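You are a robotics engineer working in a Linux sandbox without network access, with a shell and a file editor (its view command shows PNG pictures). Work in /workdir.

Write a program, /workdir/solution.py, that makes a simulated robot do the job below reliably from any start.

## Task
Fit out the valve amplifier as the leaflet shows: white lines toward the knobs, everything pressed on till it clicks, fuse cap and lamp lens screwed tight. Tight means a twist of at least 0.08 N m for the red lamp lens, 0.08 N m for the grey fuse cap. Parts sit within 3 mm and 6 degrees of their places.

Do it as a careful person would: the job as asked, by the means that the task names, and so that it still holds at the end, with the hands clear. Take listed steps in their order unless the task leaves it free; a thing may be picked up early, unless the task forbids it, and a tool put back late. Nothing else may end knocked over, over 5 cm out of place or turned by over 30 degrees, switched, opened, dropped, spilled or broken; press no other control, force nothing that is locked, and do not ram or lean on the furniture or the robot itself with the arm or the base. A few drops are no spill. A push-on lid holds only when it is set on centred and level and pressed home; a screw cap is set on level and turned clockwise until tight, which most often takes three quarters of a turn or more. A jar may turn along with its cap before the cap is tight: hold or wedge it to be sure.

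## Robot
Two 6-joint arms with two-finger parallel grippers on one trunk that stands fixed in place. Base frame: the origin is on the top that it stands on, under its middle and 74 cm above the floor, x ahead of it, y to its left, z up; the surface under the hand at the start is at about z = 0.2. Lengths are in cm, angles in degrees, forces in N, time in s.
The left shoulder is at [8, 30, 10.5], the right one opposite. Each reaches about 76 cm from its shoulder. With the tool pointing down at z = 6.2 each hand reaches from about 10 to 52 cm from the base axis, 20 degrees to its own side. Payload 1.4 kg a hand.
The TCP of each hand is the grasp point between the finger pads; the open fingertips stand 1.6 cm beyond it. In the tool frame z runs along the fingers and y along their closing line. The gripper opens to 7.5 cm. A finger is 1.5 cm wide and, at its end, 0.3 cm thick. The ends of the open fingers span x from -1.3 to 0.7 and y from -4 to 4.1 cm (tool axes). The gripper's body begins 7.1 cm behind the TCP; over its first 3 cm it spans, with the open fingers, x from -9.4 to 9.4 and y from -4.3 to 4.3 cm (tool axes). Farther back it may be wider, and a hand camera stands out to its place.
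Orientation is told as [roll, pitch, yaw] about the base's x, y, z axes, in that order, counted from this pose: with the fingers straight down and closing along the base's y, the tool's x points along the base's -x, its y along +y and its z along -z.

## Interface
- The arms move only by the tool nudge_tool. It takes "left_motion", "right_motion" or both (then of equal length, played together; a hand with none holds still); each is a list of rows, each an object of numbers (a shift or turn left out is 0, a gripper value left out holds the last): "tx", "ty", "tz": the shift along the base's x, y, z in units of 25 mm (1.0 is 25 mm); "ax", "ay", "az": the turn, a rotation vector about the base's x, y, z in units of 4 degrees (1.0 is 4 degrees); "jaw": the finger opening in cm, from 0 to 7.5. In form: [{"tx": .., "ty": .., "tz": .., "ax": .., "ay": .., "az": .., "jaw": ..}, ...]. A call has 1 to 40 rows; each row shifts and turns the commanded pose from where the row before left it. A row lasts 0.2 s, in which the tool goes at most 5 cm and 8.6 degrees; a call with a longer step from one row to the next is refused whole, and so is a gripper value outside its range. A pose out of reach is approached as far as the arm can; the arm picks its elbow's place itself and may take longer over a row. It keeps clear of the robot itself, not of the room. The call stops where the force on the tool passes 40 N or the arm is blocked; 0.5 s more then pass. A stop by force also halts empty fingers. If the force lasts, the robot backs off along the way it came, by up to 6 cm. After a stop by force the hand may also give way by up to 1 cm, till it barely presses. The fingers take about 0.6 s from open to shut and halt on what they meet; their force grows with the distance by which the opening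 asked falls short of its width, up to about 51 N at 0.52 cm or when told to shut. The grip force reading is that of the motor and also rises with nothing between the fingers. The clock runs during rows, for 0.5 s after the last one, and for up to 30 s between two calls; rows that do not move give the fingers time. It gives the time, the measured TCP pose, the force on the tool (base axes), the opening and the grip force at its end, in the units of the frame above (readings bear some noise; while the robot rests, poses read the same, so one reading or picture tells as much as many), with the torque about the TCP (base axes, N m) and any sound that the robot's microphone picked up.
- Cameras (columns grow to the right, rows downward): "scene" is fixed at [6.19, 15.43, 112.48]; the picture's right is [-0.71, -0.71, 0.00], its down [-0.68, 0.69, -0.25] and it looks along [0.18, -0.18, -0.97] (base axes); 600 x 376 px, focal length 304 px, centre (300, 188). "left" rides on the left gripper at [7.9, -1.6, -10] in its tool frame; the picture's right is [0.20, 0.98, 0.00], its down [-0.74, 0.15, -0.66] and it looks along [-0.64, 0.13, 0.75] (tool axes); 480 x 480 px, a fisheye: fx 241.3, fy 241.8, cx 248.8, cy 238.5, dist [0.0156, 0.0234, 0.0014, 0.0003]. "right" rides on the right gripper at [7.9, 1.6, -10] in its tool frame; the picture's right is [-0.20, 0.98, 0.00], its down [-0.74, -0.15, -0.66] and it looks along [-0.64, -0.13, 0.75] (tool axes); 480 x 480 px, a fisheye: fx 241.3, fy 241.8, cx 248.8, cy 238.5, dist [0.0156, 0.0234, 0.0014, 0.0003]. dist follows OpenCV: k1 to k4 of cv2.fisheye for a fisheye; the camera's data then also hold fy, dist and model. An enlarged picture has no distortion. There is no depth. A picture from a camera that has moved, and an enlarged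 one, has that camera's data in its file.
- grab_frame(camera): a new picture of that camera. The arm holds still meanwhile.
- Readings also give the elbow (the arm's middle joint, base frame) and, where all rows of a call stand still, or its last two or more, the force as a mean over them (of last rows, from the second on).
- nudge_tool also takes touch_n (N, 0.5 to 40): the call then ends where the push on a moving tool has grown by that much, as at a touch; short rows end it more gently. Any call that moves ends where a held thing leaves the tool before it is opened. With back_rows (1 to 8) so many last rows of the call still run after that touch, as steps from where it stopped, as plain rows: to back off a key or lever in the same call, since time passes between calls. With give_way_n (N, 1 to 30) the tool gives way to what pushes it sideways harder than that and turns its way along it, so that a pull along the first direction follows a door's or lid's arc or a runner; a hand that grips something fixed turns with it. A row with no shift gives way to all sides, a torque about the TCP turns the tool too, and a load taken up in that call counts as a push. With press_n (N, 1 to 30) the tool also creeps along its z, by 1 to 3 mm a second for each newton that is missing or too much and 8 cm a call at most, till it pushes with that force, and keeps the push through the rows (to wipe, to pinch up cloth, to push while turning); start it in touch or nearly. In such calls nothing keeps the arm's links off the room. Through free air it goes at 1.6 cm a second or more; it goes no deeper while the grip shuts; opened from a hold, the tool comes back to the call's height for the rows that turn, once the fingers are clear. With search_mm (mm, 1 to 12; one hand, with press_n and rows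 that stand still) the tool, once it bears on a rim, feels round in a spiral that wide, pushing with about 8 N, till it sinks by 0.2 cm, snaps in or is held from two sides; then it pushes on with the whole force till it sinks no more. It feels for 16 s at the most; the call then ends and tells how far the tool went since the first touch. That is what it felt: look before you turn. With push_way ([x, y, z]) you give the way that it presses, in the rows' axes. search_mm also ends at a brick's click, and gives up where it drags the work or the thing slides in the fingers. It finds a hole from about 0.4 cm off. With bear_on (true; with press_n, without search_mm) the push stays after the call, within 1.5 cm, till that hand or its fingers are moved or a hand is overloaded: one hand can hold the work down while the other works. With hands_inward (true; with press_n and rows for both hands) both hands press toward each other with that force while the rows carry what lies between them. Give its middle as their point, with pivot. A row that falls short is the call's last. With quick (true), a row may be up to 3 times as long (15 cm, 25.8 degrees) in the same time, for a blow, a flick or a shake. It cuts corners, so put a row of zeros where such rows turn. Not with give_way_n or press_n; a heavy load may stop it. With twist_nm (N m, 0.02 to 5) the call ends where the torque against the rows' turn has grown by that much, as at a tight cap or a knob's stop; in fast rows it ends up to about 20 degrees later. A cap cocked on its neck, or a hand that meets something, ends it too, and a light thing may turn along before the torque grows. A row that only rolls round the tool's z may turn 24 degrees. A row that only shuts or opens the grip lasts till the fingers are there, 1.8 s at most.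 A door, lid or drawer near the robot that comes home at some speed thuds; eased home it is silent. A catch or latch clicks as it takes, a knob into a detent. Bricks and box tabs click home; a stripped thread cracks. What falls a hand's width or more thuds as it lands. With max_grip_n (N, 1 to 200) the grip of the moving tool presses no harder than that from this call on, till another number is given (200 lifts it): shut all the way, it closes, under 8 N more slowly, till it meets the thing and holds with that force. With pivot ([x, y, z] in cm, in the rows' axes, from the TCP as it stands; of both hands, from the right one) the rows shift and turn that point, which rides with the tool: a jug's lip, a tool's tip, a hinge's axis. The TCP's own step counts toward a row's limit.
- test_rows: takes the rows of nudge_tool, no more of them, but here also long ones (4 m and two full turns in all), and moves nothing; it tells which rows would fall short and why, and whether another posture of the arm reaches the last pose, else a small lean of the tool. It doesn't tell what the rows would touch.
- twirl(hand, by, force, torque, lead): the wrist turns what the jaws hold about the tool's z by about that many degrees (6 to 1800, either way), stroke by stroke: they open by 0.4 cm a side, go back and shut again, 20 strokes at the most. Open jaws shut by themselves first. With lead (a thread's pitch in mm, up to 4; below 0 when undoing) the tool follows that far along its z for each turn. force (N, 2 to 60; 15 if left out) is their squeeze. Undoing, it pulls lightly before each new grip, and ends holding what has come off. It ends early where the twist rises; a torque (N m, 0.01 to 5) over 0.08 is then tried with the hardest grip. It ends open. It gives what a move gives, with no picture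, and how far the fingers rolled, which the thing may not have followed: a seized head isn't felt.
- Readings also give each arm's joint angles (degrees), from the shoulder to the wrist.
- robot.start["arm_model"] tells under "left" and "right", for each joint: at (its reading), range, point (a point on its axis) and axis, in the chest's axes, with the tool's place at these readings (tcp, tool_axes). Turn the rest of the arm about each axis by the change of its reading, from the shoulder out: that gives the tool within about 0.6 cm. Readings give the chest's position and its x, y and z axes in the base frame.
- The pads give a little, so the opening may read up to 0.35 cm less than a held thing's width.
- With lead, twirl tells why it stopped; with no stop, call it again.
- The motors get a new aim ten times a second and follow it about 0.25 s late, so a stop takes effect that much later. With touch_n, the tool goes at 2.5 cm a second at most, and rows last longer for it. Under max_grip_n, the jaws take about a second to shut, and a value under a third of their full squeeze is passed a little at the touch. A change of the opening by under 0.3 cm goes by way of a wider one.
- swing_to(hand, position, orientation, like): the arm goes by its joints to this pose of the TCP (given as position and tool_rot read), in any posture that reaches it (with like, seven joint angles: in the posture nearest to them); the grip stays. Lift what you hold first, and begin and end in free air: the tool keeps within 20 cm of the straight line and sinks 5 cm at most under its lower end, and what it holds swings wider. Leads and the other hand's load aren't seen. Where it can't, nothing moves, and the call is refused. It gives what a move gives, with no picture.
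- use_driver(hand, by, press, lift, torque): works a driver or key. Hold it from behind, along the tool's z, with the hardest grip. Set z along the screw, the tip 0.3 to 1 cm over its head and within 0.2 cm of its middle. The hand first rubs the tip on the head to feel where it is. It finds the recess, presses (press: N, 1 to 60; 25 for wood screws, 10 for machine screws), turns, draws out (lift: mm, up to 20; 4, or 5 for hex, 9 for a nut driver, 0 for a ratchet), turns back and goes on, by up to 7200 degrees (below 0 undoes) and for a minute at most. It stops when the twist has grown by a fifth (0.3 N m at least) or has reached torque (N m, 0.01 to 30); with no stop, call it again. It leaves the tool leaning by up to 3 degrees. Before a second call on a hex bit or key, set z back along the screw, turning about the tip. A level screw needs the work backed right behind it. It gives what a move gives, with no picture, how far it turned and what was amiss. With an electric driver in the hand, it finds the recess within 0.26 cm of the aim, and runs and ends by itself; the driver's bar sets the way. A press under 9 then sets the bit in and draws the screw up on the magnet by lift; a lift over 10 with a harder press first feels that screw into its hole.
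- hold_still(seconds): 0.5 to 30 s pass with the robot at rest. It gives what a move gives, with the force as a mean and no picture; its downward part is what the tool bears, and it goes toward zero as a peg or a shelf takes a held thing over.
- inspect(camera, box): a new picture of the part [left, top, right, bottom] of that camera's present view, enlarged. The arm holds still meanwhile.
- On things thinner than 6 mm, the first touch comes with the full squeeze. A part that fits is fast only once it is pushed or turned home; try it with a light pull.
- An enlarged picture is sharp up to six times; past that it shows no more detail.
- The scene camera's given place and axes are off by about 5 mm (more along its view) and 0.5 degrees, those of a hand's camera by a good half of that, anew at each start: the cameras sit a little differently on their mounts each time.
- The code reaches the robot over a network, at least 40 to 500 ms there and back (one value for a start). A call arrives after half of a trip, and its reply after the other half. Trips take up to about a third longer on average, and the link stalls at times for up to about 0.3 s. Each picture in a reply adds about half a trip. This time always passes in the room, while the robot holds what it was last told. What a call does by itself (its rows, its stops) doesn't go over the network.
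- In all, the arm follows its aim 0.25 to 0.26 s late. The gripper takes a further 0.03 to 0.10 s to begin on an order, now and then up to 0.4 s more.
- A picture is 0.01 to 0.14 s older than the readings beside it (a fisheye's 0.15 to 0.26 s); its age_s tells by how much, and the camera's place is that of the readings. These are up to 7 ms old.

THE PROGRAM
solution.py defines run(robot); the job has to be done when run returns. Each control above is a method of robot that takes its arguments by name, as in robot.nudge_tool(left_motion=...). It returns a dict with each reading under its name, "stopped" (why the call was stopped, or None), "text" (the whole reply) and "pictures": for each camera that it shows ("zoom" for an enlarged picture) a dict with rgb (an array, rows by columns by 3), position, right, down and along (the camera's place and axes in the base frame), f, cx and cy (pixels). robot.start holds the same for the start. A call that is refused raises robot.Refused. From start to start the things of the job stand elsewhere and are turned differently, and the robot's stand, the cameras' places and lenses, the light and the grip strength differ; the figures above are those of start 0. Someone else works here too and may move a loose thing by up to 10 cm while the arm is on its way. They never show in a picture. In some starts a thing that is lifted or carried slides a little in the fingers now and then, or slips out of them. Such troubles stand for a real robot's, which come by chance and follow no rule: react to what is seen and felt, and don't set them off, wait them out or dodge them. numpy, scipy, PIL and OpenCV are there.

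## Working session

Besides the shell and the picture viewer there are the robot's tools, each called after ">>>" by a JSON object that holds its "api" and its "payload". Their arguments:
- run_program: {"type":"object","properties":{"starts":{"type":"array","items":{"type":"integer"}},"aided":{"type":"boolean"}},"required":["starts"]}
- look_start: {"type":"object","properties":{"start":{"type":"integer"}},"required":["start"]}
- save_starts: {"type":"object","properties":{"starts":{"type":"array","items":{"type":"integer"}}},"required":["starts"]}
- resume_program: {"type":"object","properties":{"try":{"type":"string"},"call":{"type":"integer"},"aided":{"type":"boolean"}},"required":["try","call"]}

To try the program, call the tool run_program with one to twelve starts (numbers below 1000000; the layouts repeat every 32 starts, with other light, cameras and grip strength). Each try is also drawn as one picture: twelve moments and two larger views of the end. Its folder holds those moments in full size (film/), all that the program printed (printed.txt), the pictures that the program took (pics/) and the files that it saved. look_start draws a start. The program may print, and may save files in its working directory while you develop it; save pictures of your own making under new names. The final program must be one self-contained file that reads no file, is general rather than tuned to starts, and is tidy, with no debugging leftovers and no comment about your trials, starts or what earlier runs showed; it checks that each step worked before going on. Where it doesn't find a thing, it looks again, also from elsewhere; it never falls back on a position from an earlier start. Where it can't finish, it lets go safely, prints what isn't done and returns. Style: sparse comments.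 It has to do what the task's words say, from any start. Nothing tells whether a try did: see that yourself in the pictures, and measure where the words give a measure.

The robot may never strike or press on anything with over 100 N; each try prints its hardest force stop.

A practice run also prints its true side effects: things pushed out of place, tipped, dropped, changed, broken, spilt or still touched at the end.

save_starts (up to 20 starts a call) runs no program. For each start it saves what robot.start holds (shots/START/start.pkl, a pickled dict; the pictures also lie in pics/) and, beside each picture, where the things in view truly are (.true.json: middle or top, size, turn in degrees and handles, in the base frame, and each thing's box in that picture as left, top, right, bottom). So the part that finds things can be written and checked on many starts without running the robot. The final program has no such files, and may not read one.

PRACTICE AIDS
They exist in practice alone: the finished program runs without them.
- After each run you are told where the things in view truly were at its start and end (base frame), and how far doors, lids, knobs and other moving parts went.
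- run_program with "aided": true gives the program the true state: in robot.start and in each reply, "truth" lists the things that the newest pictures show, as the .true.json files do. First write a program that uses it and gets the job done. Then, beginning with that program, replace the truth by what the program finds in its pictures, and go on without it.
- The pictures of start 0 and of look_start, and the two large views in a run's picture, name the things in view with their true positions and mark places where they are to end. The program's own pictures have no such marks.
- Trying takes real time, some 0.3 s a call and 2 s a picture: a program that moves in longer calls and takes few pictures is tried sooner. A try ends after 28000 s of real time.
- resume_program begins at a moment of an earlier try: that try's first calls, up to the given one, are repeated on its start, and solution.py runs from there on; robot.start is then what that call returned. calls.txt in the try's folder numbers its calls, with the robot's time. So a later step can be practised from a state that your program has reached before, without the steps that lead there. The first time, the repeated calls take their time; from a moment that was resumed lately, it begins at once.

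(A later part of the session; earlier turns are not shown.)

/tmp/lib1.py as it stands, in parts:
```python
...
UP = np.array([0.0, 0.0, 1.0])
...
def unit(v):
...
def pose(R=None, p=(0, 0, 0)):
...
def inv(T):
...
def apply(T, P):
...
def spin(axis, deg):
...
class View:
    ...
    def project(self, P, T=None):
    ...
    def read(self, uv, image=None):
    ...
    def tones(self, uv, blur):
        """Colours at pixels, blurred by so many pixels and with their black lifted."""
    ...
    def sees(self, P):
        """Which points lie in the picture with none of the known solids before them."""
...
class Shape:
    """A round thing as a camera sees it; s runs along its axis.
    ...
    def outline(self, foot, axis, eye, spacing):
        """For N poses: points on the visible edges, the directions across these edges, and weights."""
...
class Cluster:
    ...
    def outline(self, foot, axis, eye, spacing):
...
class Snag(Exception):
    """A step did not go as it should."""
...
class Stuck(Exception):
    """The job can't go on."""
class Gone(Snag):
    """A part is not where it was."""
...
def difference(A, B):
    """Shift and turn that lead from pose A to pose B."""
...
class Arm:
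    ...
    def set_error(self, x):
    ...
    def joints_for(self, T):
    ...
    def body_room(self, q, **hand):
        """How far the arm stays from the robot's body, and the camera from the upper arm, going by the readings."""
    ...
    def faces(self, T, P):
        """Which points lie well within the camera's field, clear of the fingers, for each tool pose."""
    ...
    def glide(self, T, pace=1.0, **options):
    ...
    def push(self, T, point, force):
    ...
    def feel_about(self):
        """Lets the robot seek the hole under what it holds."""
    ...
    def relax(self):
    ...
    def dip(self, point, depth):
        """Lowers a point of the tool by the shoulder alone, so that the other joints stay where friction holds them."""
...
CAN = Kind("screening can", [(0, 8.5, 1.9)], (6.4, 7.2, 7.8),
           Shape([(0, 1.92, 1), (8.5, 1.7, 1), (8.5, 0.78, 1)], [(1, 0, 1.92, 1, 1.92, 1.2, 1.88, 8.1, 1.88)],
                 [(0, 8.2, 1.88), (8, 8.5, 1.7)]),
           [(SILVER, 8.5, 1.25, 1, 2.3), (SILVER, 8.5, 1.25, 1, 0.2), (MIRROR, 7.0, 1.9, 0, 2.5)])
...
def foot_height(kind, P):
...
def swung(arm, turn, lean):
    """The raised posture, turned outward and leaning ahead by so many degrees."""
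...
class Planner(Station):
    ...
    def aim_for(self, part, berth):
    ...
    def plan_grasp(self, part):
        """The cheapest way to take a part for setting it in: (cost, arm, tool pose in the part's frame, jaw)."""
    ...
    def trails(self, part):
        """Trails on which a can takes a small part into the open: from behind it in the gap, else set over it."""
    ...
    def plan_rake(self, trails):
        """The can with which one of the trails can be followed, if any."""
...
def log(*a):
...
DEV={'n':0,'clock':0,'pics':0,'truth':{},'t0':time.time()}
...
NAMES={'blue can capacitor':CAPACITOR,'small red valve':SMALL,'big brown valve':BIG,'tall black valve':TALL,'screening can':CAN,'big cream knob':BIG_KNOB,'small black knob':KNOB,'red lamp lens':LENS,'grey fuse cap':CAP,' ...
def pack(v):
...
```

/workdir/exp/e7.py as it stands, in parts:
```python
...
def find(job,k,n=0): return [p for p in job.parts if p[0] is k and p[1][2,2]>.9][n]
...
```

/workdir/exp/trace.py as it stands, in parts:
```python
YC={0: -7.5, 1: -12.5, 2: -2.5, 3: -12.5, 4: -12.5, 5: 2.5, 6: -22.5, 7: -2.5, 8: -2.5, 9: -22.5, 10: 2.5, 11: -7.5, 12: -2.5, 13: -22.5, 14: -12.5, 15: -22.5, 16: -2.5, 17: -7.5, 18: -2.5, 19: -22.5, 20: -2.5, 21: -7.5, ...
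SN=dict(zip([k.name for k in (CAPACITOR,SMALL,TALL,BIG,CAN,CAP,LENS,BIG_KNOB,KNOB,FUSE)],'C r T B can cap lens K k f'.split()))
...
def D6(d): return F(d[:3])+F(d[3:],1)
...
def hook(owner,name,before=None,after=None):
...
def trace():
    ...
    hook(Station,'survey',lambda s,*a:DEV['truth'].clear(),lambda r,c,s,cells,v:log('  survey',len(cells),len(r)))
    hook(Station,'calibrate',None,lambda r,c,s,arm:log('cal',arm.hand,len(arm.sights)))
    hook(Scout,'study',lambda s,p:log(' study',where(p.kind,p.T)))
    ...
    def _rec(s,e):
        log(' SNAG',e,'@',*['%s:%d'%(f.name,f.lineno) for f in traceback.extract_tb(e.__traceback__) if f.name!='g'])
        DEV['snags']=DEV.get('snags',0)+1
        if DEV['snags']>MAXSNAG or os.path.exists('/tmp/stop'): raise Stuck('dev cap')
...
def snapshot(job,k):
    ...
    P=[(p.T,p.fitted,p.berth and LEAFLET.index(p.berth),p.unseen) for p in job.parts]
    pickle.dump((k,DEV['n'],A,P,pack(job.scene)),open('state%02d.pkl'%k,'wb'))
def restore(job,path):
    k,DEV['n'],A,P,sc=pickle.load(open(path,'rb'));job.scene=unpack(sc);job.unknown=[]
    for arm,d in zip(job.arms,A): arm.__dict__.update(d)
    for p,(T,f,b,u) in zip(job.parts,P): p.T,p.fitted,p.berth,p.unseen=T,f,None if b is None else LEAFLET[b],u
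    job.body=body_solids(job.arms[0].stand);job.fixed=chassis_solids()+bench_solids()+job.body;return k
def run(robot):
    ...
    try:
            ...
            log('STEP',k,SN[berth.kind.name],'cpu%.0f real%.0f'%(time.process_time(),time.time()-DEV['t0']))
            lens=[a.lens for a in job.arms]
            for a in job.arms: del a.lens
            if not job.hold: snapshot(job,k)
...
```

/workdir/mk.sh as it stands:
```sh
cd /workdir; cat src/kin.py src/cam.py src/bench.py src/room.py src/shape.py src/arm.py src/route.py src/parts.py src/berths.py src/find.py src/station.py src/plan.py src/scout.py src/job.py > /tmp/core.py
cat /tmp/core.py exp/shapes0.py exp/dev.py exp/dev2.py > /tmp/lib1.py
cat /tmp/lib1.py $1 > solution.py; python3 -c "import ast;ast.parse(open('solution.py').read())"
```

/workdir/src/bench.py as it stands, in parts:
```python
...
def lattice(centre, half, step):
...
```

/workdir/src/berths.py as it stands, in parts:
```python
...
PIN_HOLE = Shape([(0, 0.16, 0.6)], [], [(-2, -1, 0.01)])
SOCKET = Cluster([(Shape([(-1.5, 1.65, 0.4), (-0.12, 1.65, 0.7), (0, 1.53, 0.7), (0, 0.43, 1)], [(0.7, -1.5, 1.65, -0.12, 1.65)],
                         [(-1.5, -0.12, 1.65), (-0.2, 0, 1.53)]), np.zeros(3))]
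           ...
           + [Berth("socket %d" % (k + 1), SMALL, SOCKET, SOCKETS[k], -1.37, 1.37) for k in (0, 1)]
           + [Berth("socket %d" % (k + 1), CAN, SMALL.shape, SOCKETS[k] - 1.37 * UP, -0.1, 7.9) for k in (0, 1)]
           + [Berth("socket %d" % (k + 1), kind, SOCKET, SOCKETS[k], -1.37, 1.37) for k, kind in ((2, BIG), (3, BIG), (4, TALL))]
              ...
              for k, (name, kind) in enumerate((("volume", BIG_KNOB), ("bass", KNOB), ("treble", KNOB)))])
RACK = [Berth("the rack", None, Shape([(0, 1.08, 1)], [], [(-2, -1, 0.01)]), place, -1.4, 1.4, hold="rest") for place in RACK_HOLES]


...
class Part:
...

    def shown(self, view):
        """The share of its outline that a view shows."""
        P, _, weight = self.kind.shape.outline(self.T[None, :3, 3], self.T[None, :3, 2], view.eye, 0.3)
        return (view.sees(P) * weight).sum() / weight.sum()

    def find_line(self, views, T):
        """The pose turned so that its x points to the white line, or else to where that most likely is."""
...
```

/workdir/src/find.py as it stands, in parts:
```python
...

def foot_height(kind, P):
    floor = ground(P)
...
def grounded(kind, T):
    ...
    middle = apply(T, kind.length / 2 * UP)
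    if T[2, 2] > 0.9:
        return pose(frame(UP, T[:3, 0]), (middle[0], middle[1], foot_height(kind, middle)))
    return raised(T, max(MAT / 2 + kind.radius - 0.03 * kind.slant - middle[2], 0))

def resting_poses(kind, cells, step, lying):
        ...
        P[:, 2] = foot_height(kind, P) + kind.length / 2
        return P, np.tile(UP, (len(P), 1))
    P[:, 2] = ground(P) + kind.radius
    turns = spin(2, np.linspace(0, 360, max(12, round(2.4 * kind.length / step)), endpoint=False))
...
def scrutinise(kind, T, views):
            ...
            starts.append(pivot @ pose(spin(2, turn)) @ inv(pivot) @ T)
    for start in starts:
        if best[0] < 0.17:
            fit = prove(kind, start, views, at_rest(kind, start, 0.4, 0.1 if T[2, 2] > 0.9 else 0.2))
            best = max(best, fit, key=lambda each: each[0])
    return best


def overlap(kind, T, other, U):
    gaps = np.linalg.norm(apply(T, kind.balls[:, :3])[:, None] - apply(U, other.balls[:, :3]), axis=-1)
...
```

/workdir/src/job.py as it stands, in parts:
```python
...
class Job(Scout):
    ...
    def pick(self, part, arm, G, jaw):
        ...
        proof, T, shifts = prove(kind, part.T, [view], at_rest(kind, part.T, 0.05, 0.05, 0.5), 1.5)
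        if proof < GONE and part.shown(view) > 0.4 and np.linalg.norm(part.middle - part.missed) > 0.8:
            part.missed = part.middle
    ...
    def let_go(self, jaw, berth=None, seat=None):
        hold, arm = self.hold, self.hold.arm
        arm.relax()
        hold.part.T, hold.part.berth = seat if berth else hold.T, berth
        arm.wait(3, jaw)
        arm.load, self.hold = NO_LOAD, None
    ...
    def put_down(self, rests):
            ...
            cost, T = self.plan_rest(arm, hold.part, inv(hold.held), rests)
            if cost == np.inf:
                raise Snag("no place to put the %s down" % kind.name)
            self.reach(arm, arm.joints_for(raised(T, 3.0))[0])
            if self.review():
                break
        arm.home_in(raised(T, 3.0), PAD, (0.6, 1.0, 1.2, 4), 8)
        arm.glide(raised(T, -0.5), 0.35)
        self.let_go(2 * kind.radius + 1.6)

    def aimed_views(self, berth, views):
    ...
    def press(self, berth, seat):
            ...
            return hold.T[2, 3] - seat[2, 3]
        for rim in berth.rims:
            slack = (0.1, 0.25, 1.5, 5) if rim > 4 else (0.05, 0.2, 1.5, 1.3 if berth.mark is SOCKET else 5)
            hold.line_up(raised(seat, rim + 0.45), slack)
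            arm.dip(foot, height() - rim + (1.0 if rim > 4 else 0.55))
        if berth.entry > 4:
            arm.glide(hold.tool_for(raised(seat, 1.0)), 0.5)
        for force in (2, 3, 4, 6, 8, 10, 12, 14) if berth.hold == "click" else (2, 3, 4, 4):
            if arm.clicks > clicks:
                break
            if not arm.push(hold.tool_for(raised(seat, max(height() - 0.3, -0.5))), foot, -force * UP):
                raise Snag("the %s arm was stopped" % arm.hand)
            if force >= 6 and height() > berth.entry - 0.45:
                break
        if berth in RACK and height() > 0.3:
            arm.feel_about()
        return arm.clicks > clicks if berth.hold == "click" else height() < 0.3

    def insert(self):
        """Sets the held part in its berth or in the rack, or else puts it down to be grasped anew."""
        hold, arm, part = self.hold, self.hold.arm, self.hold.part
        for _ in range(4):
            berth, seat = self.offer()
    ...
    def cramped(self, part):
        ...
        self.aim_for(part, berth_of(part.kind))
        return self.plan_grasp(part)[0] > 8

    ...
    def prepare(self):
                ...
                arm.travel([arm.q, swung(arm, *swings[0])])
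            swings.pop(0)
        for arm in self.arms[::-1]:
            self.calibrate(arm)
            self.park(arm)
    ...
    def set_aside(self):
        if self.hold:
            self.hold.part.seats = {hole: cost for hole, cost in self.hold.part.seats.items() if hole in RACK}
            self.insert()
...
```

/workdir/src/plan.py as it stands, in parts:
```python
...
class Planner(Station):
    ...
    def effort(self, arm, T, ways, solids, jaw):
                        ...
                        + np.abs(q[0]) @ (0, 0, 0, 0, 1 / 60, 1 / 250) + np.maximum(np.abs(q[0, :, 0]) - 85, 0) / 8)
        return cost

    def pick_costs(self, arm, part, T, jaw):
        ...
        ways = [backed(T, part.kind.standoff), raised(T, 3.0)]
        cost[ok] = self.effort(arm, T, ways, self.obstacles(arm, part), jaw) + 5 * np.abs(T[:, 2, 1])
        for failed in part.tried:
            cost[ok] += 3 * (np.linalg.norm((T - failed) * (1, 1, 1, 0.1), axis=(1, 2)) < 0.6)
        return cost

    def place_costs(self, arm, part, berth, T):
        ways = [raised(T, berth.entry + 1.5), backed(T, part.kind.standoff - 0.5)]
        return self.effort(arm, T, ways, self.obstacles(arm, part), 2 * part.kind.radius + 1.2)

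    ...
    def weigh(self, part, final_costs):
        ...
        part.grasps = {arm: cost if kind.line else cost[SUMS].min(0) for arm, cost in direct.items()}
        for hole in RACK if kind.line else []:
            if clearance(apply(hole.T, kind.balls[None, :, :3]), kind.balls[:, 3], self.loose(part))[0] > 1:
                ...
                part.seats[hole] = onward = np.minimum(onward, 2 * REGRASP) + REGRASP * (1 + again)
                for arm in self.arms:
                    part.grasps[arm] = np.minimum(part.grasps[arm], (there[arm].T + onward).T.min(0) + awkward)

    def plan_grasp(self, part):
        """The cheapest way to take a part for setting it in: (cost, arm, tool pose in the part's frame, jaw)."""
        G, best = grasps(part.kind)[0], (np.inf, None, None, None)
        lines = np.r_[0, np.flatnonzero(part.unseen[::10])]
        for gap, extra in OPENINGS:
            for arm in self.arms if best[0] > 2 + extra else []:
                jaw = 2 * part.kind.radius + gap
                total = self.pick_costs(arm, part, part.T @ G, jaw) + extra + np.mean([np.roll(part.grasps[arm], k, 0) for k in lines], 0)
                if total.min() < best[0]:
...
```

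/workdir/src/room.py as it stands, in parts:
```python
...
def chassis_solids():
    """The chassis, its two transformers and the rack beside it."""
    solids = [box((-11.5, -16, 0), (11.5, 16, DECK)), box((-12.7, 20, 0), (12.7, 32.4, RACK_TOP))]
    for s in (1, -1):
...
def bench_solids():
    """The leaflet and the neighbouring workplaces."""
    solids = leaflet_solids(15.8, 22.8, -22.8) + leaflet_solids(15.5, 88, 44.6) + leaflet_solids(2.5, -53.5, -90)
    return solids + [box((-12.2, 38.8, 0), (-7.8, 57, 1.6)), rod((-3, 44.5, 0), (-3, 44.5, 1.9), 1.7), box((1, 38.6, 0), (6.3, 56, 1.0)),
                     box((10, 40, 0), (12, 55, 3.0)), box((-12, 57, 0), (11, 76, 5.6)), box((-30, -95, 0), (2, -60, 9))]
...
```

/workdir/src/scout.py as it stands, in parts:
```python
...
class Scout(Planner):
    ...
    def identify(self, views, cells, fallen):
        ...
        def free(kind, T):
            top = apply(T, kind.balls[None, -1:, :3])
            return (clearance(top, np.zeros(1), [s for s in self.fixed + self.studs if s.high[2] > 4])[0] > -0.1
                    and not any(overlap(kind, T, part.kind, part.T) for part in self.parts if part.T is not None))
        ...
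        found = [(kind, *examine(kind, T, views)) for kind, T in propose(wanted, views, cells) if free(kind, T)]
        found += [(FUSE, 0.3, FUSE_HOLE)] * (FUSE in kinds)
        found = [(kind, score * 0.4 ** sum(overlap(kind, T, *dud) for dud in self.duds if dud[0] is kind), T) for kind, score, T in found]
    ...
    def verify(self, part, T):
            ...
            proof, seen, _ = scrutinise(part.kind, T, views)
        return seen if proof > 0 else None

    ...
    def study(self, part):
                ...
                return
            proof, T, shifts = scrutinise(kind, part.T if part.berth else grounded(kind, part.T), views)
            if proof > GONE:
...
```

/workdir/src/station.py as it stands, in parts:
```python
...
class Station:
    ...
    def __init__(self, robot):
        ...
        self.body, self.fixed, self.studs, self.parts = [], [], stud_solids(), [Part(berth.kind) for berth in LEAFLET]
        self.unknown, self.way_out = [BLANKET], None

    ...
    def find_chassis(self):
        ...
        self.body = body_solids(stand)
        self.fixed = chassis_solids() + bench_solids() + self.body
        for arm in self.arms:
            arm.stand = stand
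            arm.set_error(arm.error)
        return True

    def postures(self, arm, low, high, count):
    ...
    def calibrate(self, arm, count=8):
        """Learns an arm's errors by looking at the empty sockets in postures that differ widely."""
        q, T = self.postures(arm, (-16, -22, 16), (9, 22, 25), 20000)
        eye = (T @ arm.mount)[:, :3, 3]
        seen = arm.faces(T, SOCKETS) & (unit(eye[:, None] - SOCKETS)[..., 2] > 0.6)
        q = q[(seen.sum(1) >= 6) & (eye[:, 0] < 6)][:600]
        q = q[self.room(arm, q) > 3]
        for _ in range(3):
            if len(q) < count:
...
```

View /tmp/a.png

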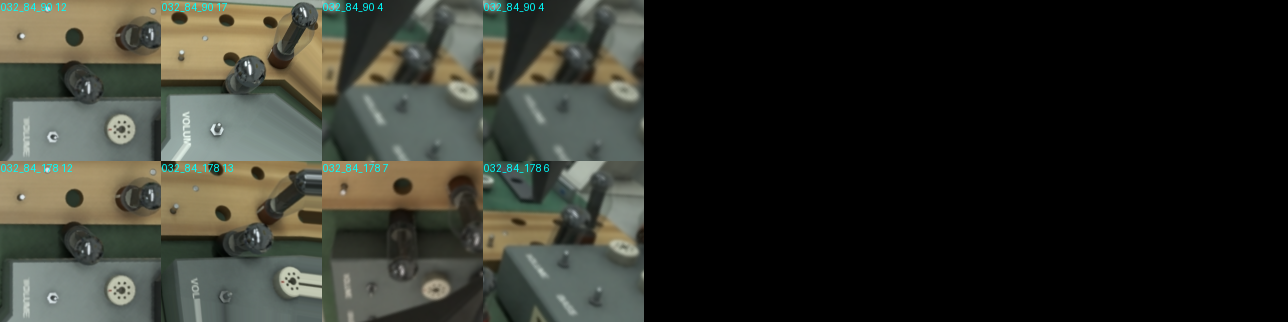

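```bash
cd /workdir; cat tools/lay.py | cut -c1-200; python3 - <<'E'
import sys;sys.path[:0]=['tools']
from sv import *
import lay
for n in range(32):
    try: L=lay.load(n)
    except Exception as e: print(n,'none');continue
    s=['%s%s t%d y%d'%(SN[NAMES[t['name']]],np.round(np.array(t['centre'])-[35,YC[n],0],1),t.get('tilt') or 0,t['yaw']-90) for t in L if t['name'] in NAMES and (lambda k,a,c:3<a<80 or a>100 or (a<3 and abs(c[2]-k.length/2-foot_height(k,c))>.35) or (a>=80 and (c[2]>k.radius+.9 or not k.line)))(NAMES[t['name']],t.get('tilt') or 0,np.array(t['centre'])-[35,YC[n],0])]
    if s: print(n,*[' '.join(x.split()) for x in s],sep=' | ')
E
sed -n 44,86p src/bench.py
```

```text
import json,glob,sys
import numpy as np
def load(s):
    d={}
    for f in glob.glob(f'shots/{s}/pics/*.true.json'):
        j=json.load(open(f))
        L=j if isinstance(j,list) else j.get('things',j)
        for t in L:
            d[(t['name'],tuple(t['centre']))]=t
    return list(d.values())
if __name__=='__main__':
    print(open('shots/0/pics/000_left.true.json').read()[:900])
    short={'blue can capacitor':'C','small red valve':'r','big brown valve':'B','tall black valve':'T','screening can':'can','big cream knob':'K','small black knob':'k','red lamp lens':'lens','grey fu
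    for s in range(32):
        if s==23: continue
        L=load(s)
        fu=[t for t in L if 'cartridge' in t['name']]
        yc=fu[0]['centre'][1]-23 if fu else None
        print(s,yc,' '.join(f"{short[t['name']]}({t['centre'][0]:.0f},{t['centre'][1]:.0f}{',L%.0f'%t.get('yaw',0) if t.get('tilt',0)>30 else ''})" for t in sorted(L,key=lambda t:t['name']) if t['name
0 | lens[-15.7 -8.6 1. ] t5 y-114
1 | C[10.7 35. 2.7] t66 y-93 | r[ 2.9 34.2 2.6] t63 y-75
2 | cap[-15.7 -9. 1.2] t5 y-144 | k[ 16.3 -32.5 1.1] t5 y-97
7 | C[-2.8 18.2 4.7] t13 y-89
15 | r[ 0.3 34.6 2.5] t65 y-54
17 | lens[-15.8 -27.2 1. ] t5 y-126
19 | k[ 15.5 -34.7 1.1] t6 y-256
20 | T[-3.3 18. 5.2] t14 y2
27 | K[-15.8 -34.6 1.1] t5 y-140
30 | cap[ -1.4 -35.6 1.3] t7 y-98
31 | r[-28.2 33.5 5. ] t5 y-174
    """Pixel of the empty socket nearest to a place, and how well it matches."""
    blur = max(0.6 * step, 0.9 * np.linalg.norm(place - view.eye) / view.f[0])
    cells = (lattice(0, half, step) / 0.02 + 110).astype(np.float32)
    face = cv2.remap(cv2.GaussianBlur(SOCKET_FACE, (0, 0), blur / 0.02), cells[..., 1], cells[..., 0], cv2.INTER_LINEAR)
    seen = view.read(view.project(lattice(place, round(half / step) * step + reach, step)))[..., 1].astype(np.float32)
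    off, score = peak(cv2.matchTemplate(seen, face, cv2.TM_CCOEFF_NORMED))
    uv = view.project(place + np.r_[off * step, 0])
    return uv, score * view.inside(uv, 1.2 * view.f[0] / np.linalg.norm(place - view.eye))


def sight_sockets(view, places, reach, doubt):
    """Corrects the view's pose by the empty sockets; gives those found and their pixels."""
    first = view.T
    for reach, step, half, least in ((reach, 0.1, 2.0, 0.6), (0.8, 0.1, 1.8, 0.7), (0.25, 0.05, 1.15, 0.8)):
        uv, score = map(np.array, zip(*(match_socket(view, p, reach, step, half) for p in places)))
        ok = score > least
        if ok.sum() < 4:
            view.T = first
            return None
        pixel = step * view.f[0] / np.linalg.norm(places.mean(0) - view.eye) * min(1.0, reach / 2)
        fit = least_squares(lambda x: np.r_[(view.project(places[ok], nudged(first, x)) - uv[ok]).ravel() / pixel,
                                            x / np.repeat(doubt, 3)], np.zeros(6), loss="soft_l1")
        view.T = nudged(first, fit.x)
    ok[ok] = np.abs(fit.fun[:-6]).reshape(-1, 2).max(1) < 10
    return (places[ok], uv[ok]) if ok.sum() >= 4 else None


def guess_chassis(view):
    """Likely poses of the chassis before the robot, best first, from the pattern of pale sockets."""
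    step, middle = 0.3, np.array([38.0, 0.0, SOCKET_TOP])
    grid = lattice(middle, (30, 66), step)
    uv = view.project(grid)
    grey = np.log(view.read(uv)[..., :2].mean(-1) + 10).astype(np.float32)
    r = np.linalg.norm(lattice(0, 2.7, step), axis=-1)
    disc, ring = r < 1.5, (r > 2.0) & (r < 2.7)
    spot = np.clip(cv2.filter2D(grey, -1, disc / disc.sum() - ring / ring.sum()), -0.1, 0.2) * view.inside(uv)
    found = []
    for turn in range(-60, 61, 3):
        shifts = np.round(SOCKETS @ spin(2, turn).T / step).astype(int)
        total = sum(np.roll(spot, -s[:2], (0, 1)) for s in shifts)
        off, score = peak(cv2.GaussianBlur(total, (0, 0), 1))
        found.append((score, pose(spin(2, turn), np.r_[middle[:2] + off * step, 0])))
    return [T for _, T in sorted(found, key=lambda f: -f[0])]
```

```bash
cd /workdir; cat > /tmp/ed.py <<'E'
import sys;sys.path.insert(0,'tools')
from sub import sub, between
open('src/bench.py','a').write('''

def sight_rack(view):
    """How far the rack stands off its usual place beside the chassis, from the pattern of its dark holes."""
    step, middle = 0.1, RACK_HOLES.mean(0)
    tone = np.log(view.tones(view.project(lattice(middle, (17, 10), step)), 1.0)[..., 0])
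    r = np.linalg.norm(lattice(0, 1.5, step), axis=-1)
    hole, rim = (r > 0.6) & (r < 1.0), (r > 1.15) & (r < 1.5)
    spot = np.clip(cv2.filter2D(tone, -1, rim / rim.sum() - hole / hole.sum()), 0, 0.8)
    found = []
    for turn in np.arange(-6, 6.1, 0.5):
        cells = ((RACK_HOLES - middle) @ spin(2, turn).T)[:, :2] / step + (170, 100)
        off, score = peak(sum(cv2.getRectSubPix(spot, (57, 57), (j, i)) for i, j in cells))
        found.append((score, pose(spin(2, turn), middle + np.r_[off * step, 0]) @ pose(p=-middle)))
    return max(found, key=lambda each: each[0])[1]
''')
sub('src/room.py','''    """The chassis, its two transformers and the rack beside it."""
    solids = [box((-11.5, -16, 0), (11.5, 16, DECK)), box((-12.7, 20, 0), (12.7, 32.4, RACK_TOP))]''','''    """The chassis and its two transformers."""
    solids = [box((-11.5, -16, 0), (11.5, 16, DECK))]''')
sub('src/room.py','''    """The leaflet and the neighbouring workplaces."""
    solids = leaflet_solids(15.8, 22.8, -22.8) + leaflet_solids(15.5, 88, 44.6) + leaflet_solids(2.5, -53.5, -90)
''','''    """The rack, the leaflet and the neighbouring workplaces."""
    solids = leaflet_solids(15.8, 22.8, -22.8) + leaflet_solids(15.5, 88, 44.6) + leaflet_solids(2.5, -53.5, -90)
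    solids.append(box((-12.7, 20, 0), (12.7, 32.4, RACK_TOP)))
''')
sub('src/berths.py','''RACK = [Berth("the rack", None, Shape([(0, 1.08, 1)], [], [(-2, -1, 0.01)]), place, -1.4, 1.4, hold="rest") for place in RACK_HOLES]
''','')
sub('src/berths.py','''SOCKET = Cluster''','''RACK_HOLE = Shape([(0, 1.08, 1)], [], [(-2, -1, 0.01)])
SOCKET = Cluster''')
sub('src/berths.py','-0.1, 7.9)','-0.1, 7.9, 1.47)')
sub('src/station.py','''        self.fixed = chassis_solids() + bench_solids() + self.body
        for arm in self.arms:
            arm.stand = stand
            arm.set_error(arm.error)
        return True
''','''        for arm in self.arms:
            arm.stand = stand
            arm.set_error(arm.error)
        return True

    def find_rack(self):
        T = sight_rack(self.overlook(RACK_HOLES.mean(0), 17))
        self.fixed = chassis_solids() + [Solid(T @ solid.T, solid.half) for solid in bench_solids()] + self.body
        self.rack = [Berth("the rack", None, RACK_HOLE, place, -1.4, 1.4, hold="rest") for place in apply(T, RACK_HOLES)]
        self.fuse_hole = T @ FUSE_HOLE
''')
sub('src/station.py','self.unknown, self.way_out = [BLANKET], None','self.unknown, self.way_out, self.rack, self.fuse_hole = [BLANKET], None, [], None')
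sub('src/job.py','''            swings.pop(0)
''','''            swings.pop(0)
        self.find_rack()
''')
sub('src/plan.py','for hole in RACK if','for hole in self.rack if')
sub('src/scout.py','FUSE_HOLE','self.fuse_hole')
sub('src/job.py','if hole in RACK}','if not hole.kind}')
sub('src/station.py','''        q, T = self.postures(arm, (-16, -22, 16), (9, 22, 25), 20000)
        eye = (T @ arm.mount)[:, :3, 3]
        seen = arm.faces(T, SOCKETS) & (unit(eye[:, None] - SOCKETS)[..., 2] > 0.6)
        q = q[(seen.sum(1) >= 6) & (eye[:, 0] < 6)][:600]
        q = q[self.room(arm, q) > 3]
''','''        for wider in (0, 6, 12, 18):
            q, T = self.postures(arm, (-16, -22 - wider, 16), (9, 22 + wider, 25 + wider / 2), 20000 + 4000 * wider)
            eye = (T @ arm.mount)[:, :3, 3]
            seen = arm.faces(T, SOCKETS) & (unit(eye[:, None] - SOCKETS)[..., 2] > 0.6 - wider / 100)
            q = q[(seen.sum(1) >= 6) & (eye[:, 0] < 6)][:600]
            q = q[self.room(arm, q) > 3]
            if len(q) > 80:
                break
''')
s=open('src/job.py').read();a=s.index('        for rim in berth.rims:');b=s.index('    def insert')
s=s[:a]+'''        for rim in berth.rims:
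            if height() > rim + 2:
                arm.glide(hold.tool_for(raised(seat, rim + 0.6)), 0.5)
            slack = (0.1, 0.25, 1.5, 5) if berth.kind is CAN else (0.05, 0.2, 1.5, 1.3 if berth.mark is SOCKET else 5)
            hold.line_up(raised(seat, rim + 0.45), slack)
            arm.dip(foot, height() - rim + (1.0 if rim > 4 else 0.55))
        snaps = berth.hold == "click"
        for force in (2, 3, 4, 6, 8, 10, 12, 14) if snaps else (2, 3, 4, 4.2, 4.4, 4.6, 4.8, 5):
            before = height()
            if arm.clicks > clicks or not snaps and before < 0.05:
                break
            if not arm.push(hold.tool_for(raised(seat, max(before - 0.3, -0.5))), foot, -force * UP):
                raise Snag("the %s arm was stopped" % arm.hand)
            if force > 4 and height() > before - 0.08 and (not snaps or height() > rim - (0.15 if berth.kind is CAN else 0.45)):
                break
        if not berth.kind and height() > 0.3:
            arm.feel_about()
        arm.relax()
        return arm.clicks > clicks if snaps else height() < 0.35

'''+s[b:]
open('src/job.py','w').write(s)
sub('src/job.py','''            arm.relax()
            self.lift(seat''','''            part.tried.append(hold.tool_for(seat))
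            self.lift(seat''')
sub('src/job.py','''        hold, arm = self.hold, self.hold.arm
        arm.relax()
        hold.part.T, hold.part.berth = seat if berth else hold.T, berth
''','''        hold, arm = self.hold, self.hold.arm
        hold.part.T, hold.part.berth = seat if berth else grounded(hold.part.kind, hold.T), berth
''')
sub('src/job.py','''        arm.glide(raised(T, -0.5), 0.35)
''','''        arm.glide(raised(T, -0.5), 0.35)
        arm.relax()
''')
sub('src/plan.py','''        for failed in part.tried:
            cost[ok] += 3 * (np.linalg.norm((T - failed) * (1, 1, 1, 0.1), axis=(1, 2)) < 0.6)
        return cost
''','''        return cost
''')
sub('src/plan.py','+ 5 * np.abs(T[:, 2, 1])','+ 5 * np.abs(T[:, 2, 1]) + 3 * part.failures(T)')
sub('src/plan.py','2 * part.kind.radius + 1.2)','2 * part.kind.radius + 1.2) + 1.5 * part.failures(T) ** 2')
sub('src/berths.py','''    def shown(self''','''    def failures(self, T):
        """How often the work has gone wrong about each of the tool poses."""
        return sum(np.linalg.norm((T - failed) * (1, 1, 1, 0.1), axis=(-2, -1)) < 0.6 for failed in self.tried)

    def shown(self''')
sub('src/find.py','''    if T[2, 2] > 0.9:
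        return pose(frame(UP, T[:3, 0]), (middle[0], middle[1], foot_height(kind, middle)))
''','''    if T[2, 2] > (0.99 if kind.line and lean(middle).any() else 0.9):
        return pose(frame(UP, T[:3, 0]), (middle[0], middle[1], foot_height(kind, middle)))
''')
sub('src/find.py','''def foot_height(''','''def lean(P):
    """The way in which a valve at each point would lean on the chassis, if it is near enough."""
    ways = spin(2, np.arange(0, 360, 90))[:, :, 0]
    return (ground(P[..., None, :] + 3 * ways) > ground(P)[..., None] + 4) @ ways


def foot_height(''')
sub('src/find.py','''        return P, np.tile(UP, (len(P), 1))
''','''        leaning = P[lean(P).any(1) & bool(kind.line)]
        return np.r_[P, leaning], unit(np.r_[0 * P, 0.25 * lean(leaning)] + UP)
''')
sub('src/find.py','''    for start in starts:
        if best[0] < 0.17:
            fit = prove(kind, start, views, at_rest(kind, start, 0.4, 0.1 if T[2, 2] > 0.9 else 0.2))
            best = max(best, fit, key=lambda each: each[0])
''','''    elif len(views) > 1:
        starts += [raised(T, 0.5), raised(T, 1.0)]
    for start in starts:
        if best[0] < 0.17:
            fit = prove(kind, start, views, at_rest(kind, start, 0.4, 0.1 if T[2, 2] > 0.9 else 0.2))
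            best = fit if fit[0] > best[0] + 0.03 else best
''')
sub('src/scout.py','part.T if part.berth else grounded(kind, part.T)','part.T')
sub('src/scout.py',"[s for s in self.fixed + self.studs if s.high[2] > 4])[0] > -0.1","[s for s in self.fixed + self.studs if s.high[2] > 5])[0] > -0.1")
sub('exp/trace.py',"    hook(Station,'calibrate'","    hook(Station,'find_rack',None,lambda r,c,s:log('rack',D6(difference(FUSE_HOLE,s.fuse_hole))))\n    hook(Station,'calibrate'")
sub('exp/trace.py',"pickle.dump((k,DEV['n'],A,P,pack(job.scene))","pickle.dump((k,DEV['n'],A,P,(pack(job.scene),job.fuse_hole@inv(FUSE_HOLE),DEV['casts']))")
sub('exp/trace.py',"            lens=[a.lens for a in job.arms]\n","            lens=[a.lens for a in job.arms];DEV['casts']=[l.cast for l in lens]\n")
sub('exp/trace.py',"k,DEV['n'],A,P,sc=","k,DEV['n'],A,P,(sc,rack,casts)=")
sub('exp/trace.py',"job.fixed=chassis_solids()+bench_solids()+job.body;return k","globals()['sight_rack']=lambda v:rack;job.find_rack();DEV['n']-=0\n    for a,c in zip(job.arms,casts): a.lens.cast=c\n    return k")
E
python3 /tmp/ed.py; sh mk.sh exp/trace.py; python3 tools/names.py; grep -n "RACK\b" src/*.py; cat tools/pl.py | cut -c1-240 | head -24; grep -B1 -A3 "T\[17" runs/032_start84/log.txt | head -8 | cut -c1-150
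```

```text
undefined []
unused []
long []
import sys;sys.path[:0]=['tools']
from sv import *
import lay
SN=dict(zip((CAPACITOR,SMALL,TALL,BIG,CAN,CAP,LENS,BIG_KNOB,KNOB,FUSE),'C r T B can cap lens K k f'.split()))
class R: pass
def make(n,cls,flip=False):
    r=R();r.start=pickle.load(open('shots/%d/start.pkl'%n,'rb'));st=cls(r);stand=pose(p=(-35,-YC[n],0));st.body=body_solids(stand);st.fixed=chassis_solids()+bench_solids()+st.body;st.unknown=[]
    for a in st.arms: a.stand=stand;a.set_error(np.zeros(18));a.q=a.links=a.aim=a.parked
    st.parts=[]
    for t in lay.load(n):
        if t['name'] in NAMES and 'cartr' not in t['name']:
            if flip and (t.get('tilt') or 0)>75: t['yaw']+=180
            k,T,_=tpose(t,YC[n]);p=Part(k);p.T=T;st.parts.append(p)
    p=Part(FUSE);p.T=pose(p=(-9.6,23,.2));st.parts.append(p);return st
if __name__=='__main__':
  for n in [int(a) for a in sys.argv[1:]] or YC:
    st=make(n,Planner);o=[];t=time.process_time()
    for b in LEAFLET:
        L=[(st.plan_grasp(p,b),p) for p in st.parts if p.kind is b.kind and not p.fitted]
        if not L: p=Part(b.kind);st.parts.append(p)
        else:
            (c,arm,G,jaw),p=min(L,key=lambda x:x[0][0])
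            if c>9 or (c>4.5 and p.upright): o.append('%s%s(%.0f,%.0f)%.1f'%(SN[b.kind],'' if p.upright else 'L%d'%math.degrees(math.atan2(p.T[1,2],p.T[0,2])),*p.middle[:2],c))
        p.T=b.T;p.fitted=True
[270 395s p89]     verify 2 T[15.3 -11.4 1.9]L111 proof 0.06 (38/3) sh [-.14 -.06 -.21] [.13 -.01 .10]  ERR[20.3 -33.8 -3.4] tilt95/14
[270 395s p89]   FOUND T[17.0 -15.8 1.8]L-870.00 ERR[20.3 -33.8 -3.4] tilt95/14 lens[15.3 -24.1 1.0]0.00
[270 395s p89] STEP 0 C cpu42 real676
[270 395s p89]  study C[-13.1 35.0 4.5]
[274 402s p91]     study 2 [-.05 -.11 -.03][-.6 .3 -.0] proof 0.26 (56/46) sh [-.00 -.02 -.01] [.07 .35 -.07]  ERR[.0 .0 .0] tilt1/0 yaw-65
--
[705 1072s p173] STEP 8 T cpu77 real1677
[705 1072s p173]  study T[17.0 -15.8 1.8]L-87
```

```bash
cd /workdir; cat > /tmp/ed.py <<'E'
import sys;sys.path.insert(0,'tools')
from sub import sub, between
sub('src/berths.py','''    def shown(self, view):
        """The share of its outline that a view shows."""
        P, _, weight = self.kind.shape.outline(self.T[None, :3, 3], self.T[None, :3, 2], view.eye, 0.3)
        return (view.sees(P) * weight).sum() / weight.sum()

''','')
sub('src/find.py','''def overlap(''','''def in_view(kind, T, view):
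    """The share of a part's outline that a view shows."""
    P, _, weight = kind.shape.outline(T[None, :3, 3], T[None, :3, 2], view.eye, 0.3)
    return (view.sees(P) * weight).sum() / weight.sum()


def overlap(''')
sub('src/job.py','part.shown(view)','in_view(kind, part.T, view)')
sub('src/scout.py','return seen if proof > 0 else None','return seen if proof > 0 and max(in_view(part.kind, seen, view) for view in views) > 0.35 else None')
sub('src/job.py','''        if cost == np.inf:
            raise Stuck("neither hand can get at the " + part.kind.name)
''','''        if cost == np.inf:
            if sum(overlap(part.kind, part.T, *dud) for dud in self.duds) > 2:
                raise Stuck("neither hand can get at the " + part.kind.name)
            self.duds += ((part.kind, part.T),)
            raise Gone(part)
''')
sub('tools/pl.py',"st.unknown=[]\n","st.unknown=[];st.rack=[Berth('the rack',None,RACK_HOLE,p,-1.4,1.4,hold='rest') for p in RACK_HOLES]\n")
E
python3 /tmp/ed.py; sh mk.sh exp/trace.py; cat > tools/l6.py <<'E'
from pl import *
from multiprocessing import Pool
def one(n):
    st=make(n,Job);o=[]
    for a in st.arms: a.q=a.links=a.aim=a.parked=swung(a,95,0)
    for p in st.parts:
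        if p.kind.length<3 and min(np.linalg.norm((p.middle-a.shoulder)[:2]) for a in st.arms)<15:
            st.aim_for(p,berth_of(p.kind));c,arm,G,jaw=st.plan_grasp(p);(c2,*_),rests=st.plan(p)
            s='%s%s d%.0f direct %.1f plan %.1f'%(SN[p.kind],np.round(p.middle[:2]-st.arms[1].shoulder[:2]),0,c,c2)
            if arm: q=arm.joints_for(p.T@G)[0];s+=' %s q%s body %.1f'%(arm.hand[0],np.round(q).astype(int),arm.body_room(q[None],jaw=jaw)[0])
            if c>6:
                tr=st.trails(p);can=st.plan_rake(tr);s+=' rake %s'%(can and round(st.plan(can)[0][0],1));o.append(s)
    return n,o
if __name__=='__main__':
  for n,o in Pool(2).map(one,[n for n in range(32) if n!=23]):
    for s in o: print(n,' '.join(s.split()))
E
OMP_NUM_THREADS=1 python3 tools/l6.py
```

```text
3 lens[9. 2.] d0 direct 9.8 plan 9.8 r q[-10 -21 148 62 5 -29] body 1.1 rake 9.3
6 k[7. 6.] d0 direct 9.9 plan 9.9 r q[ 27 -31 150 61 0 -33] body 0.5 rake 8.3
6 k[ 8. -5.] d0 direct 12.8 plan 12.8 r q[-51 -18 146 61 4 -26] body 0.6 rake 7.2
15 lens[ 7. -10.] d0 direct 7.2 plan 7.2 r q[-38 -27 148 59 0 53] body 1.2 rake 4.3
30 k[8. 6.] d0 direct 9.7 plan 9.7 l q[-74 40 83 21 -29 -33] body 1.3 rake 6.6
31 cap[8. 5.] d0 direct 8.9 plan 8.9 r q[ 19 -30 149 61 0 -31] body 0.8 rake 6.6
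```

```bash
cd /workdir; sed -i 's/return self.plan_grasp(part)\[0\] > 8/return self.plan_grasp(part)[0] > 99/' src/job.py; sed -i "s/DEV\['snags'\]=DEV.get('snags',0)+1/DEV['snags']=DEV.get('snags',0)+(not isinstance(e,Barred))/" exp/trace.py; sh mk.sh exp/trace.py; python3 tools/names.py
```

```text
undefined []
unused []
long []
```

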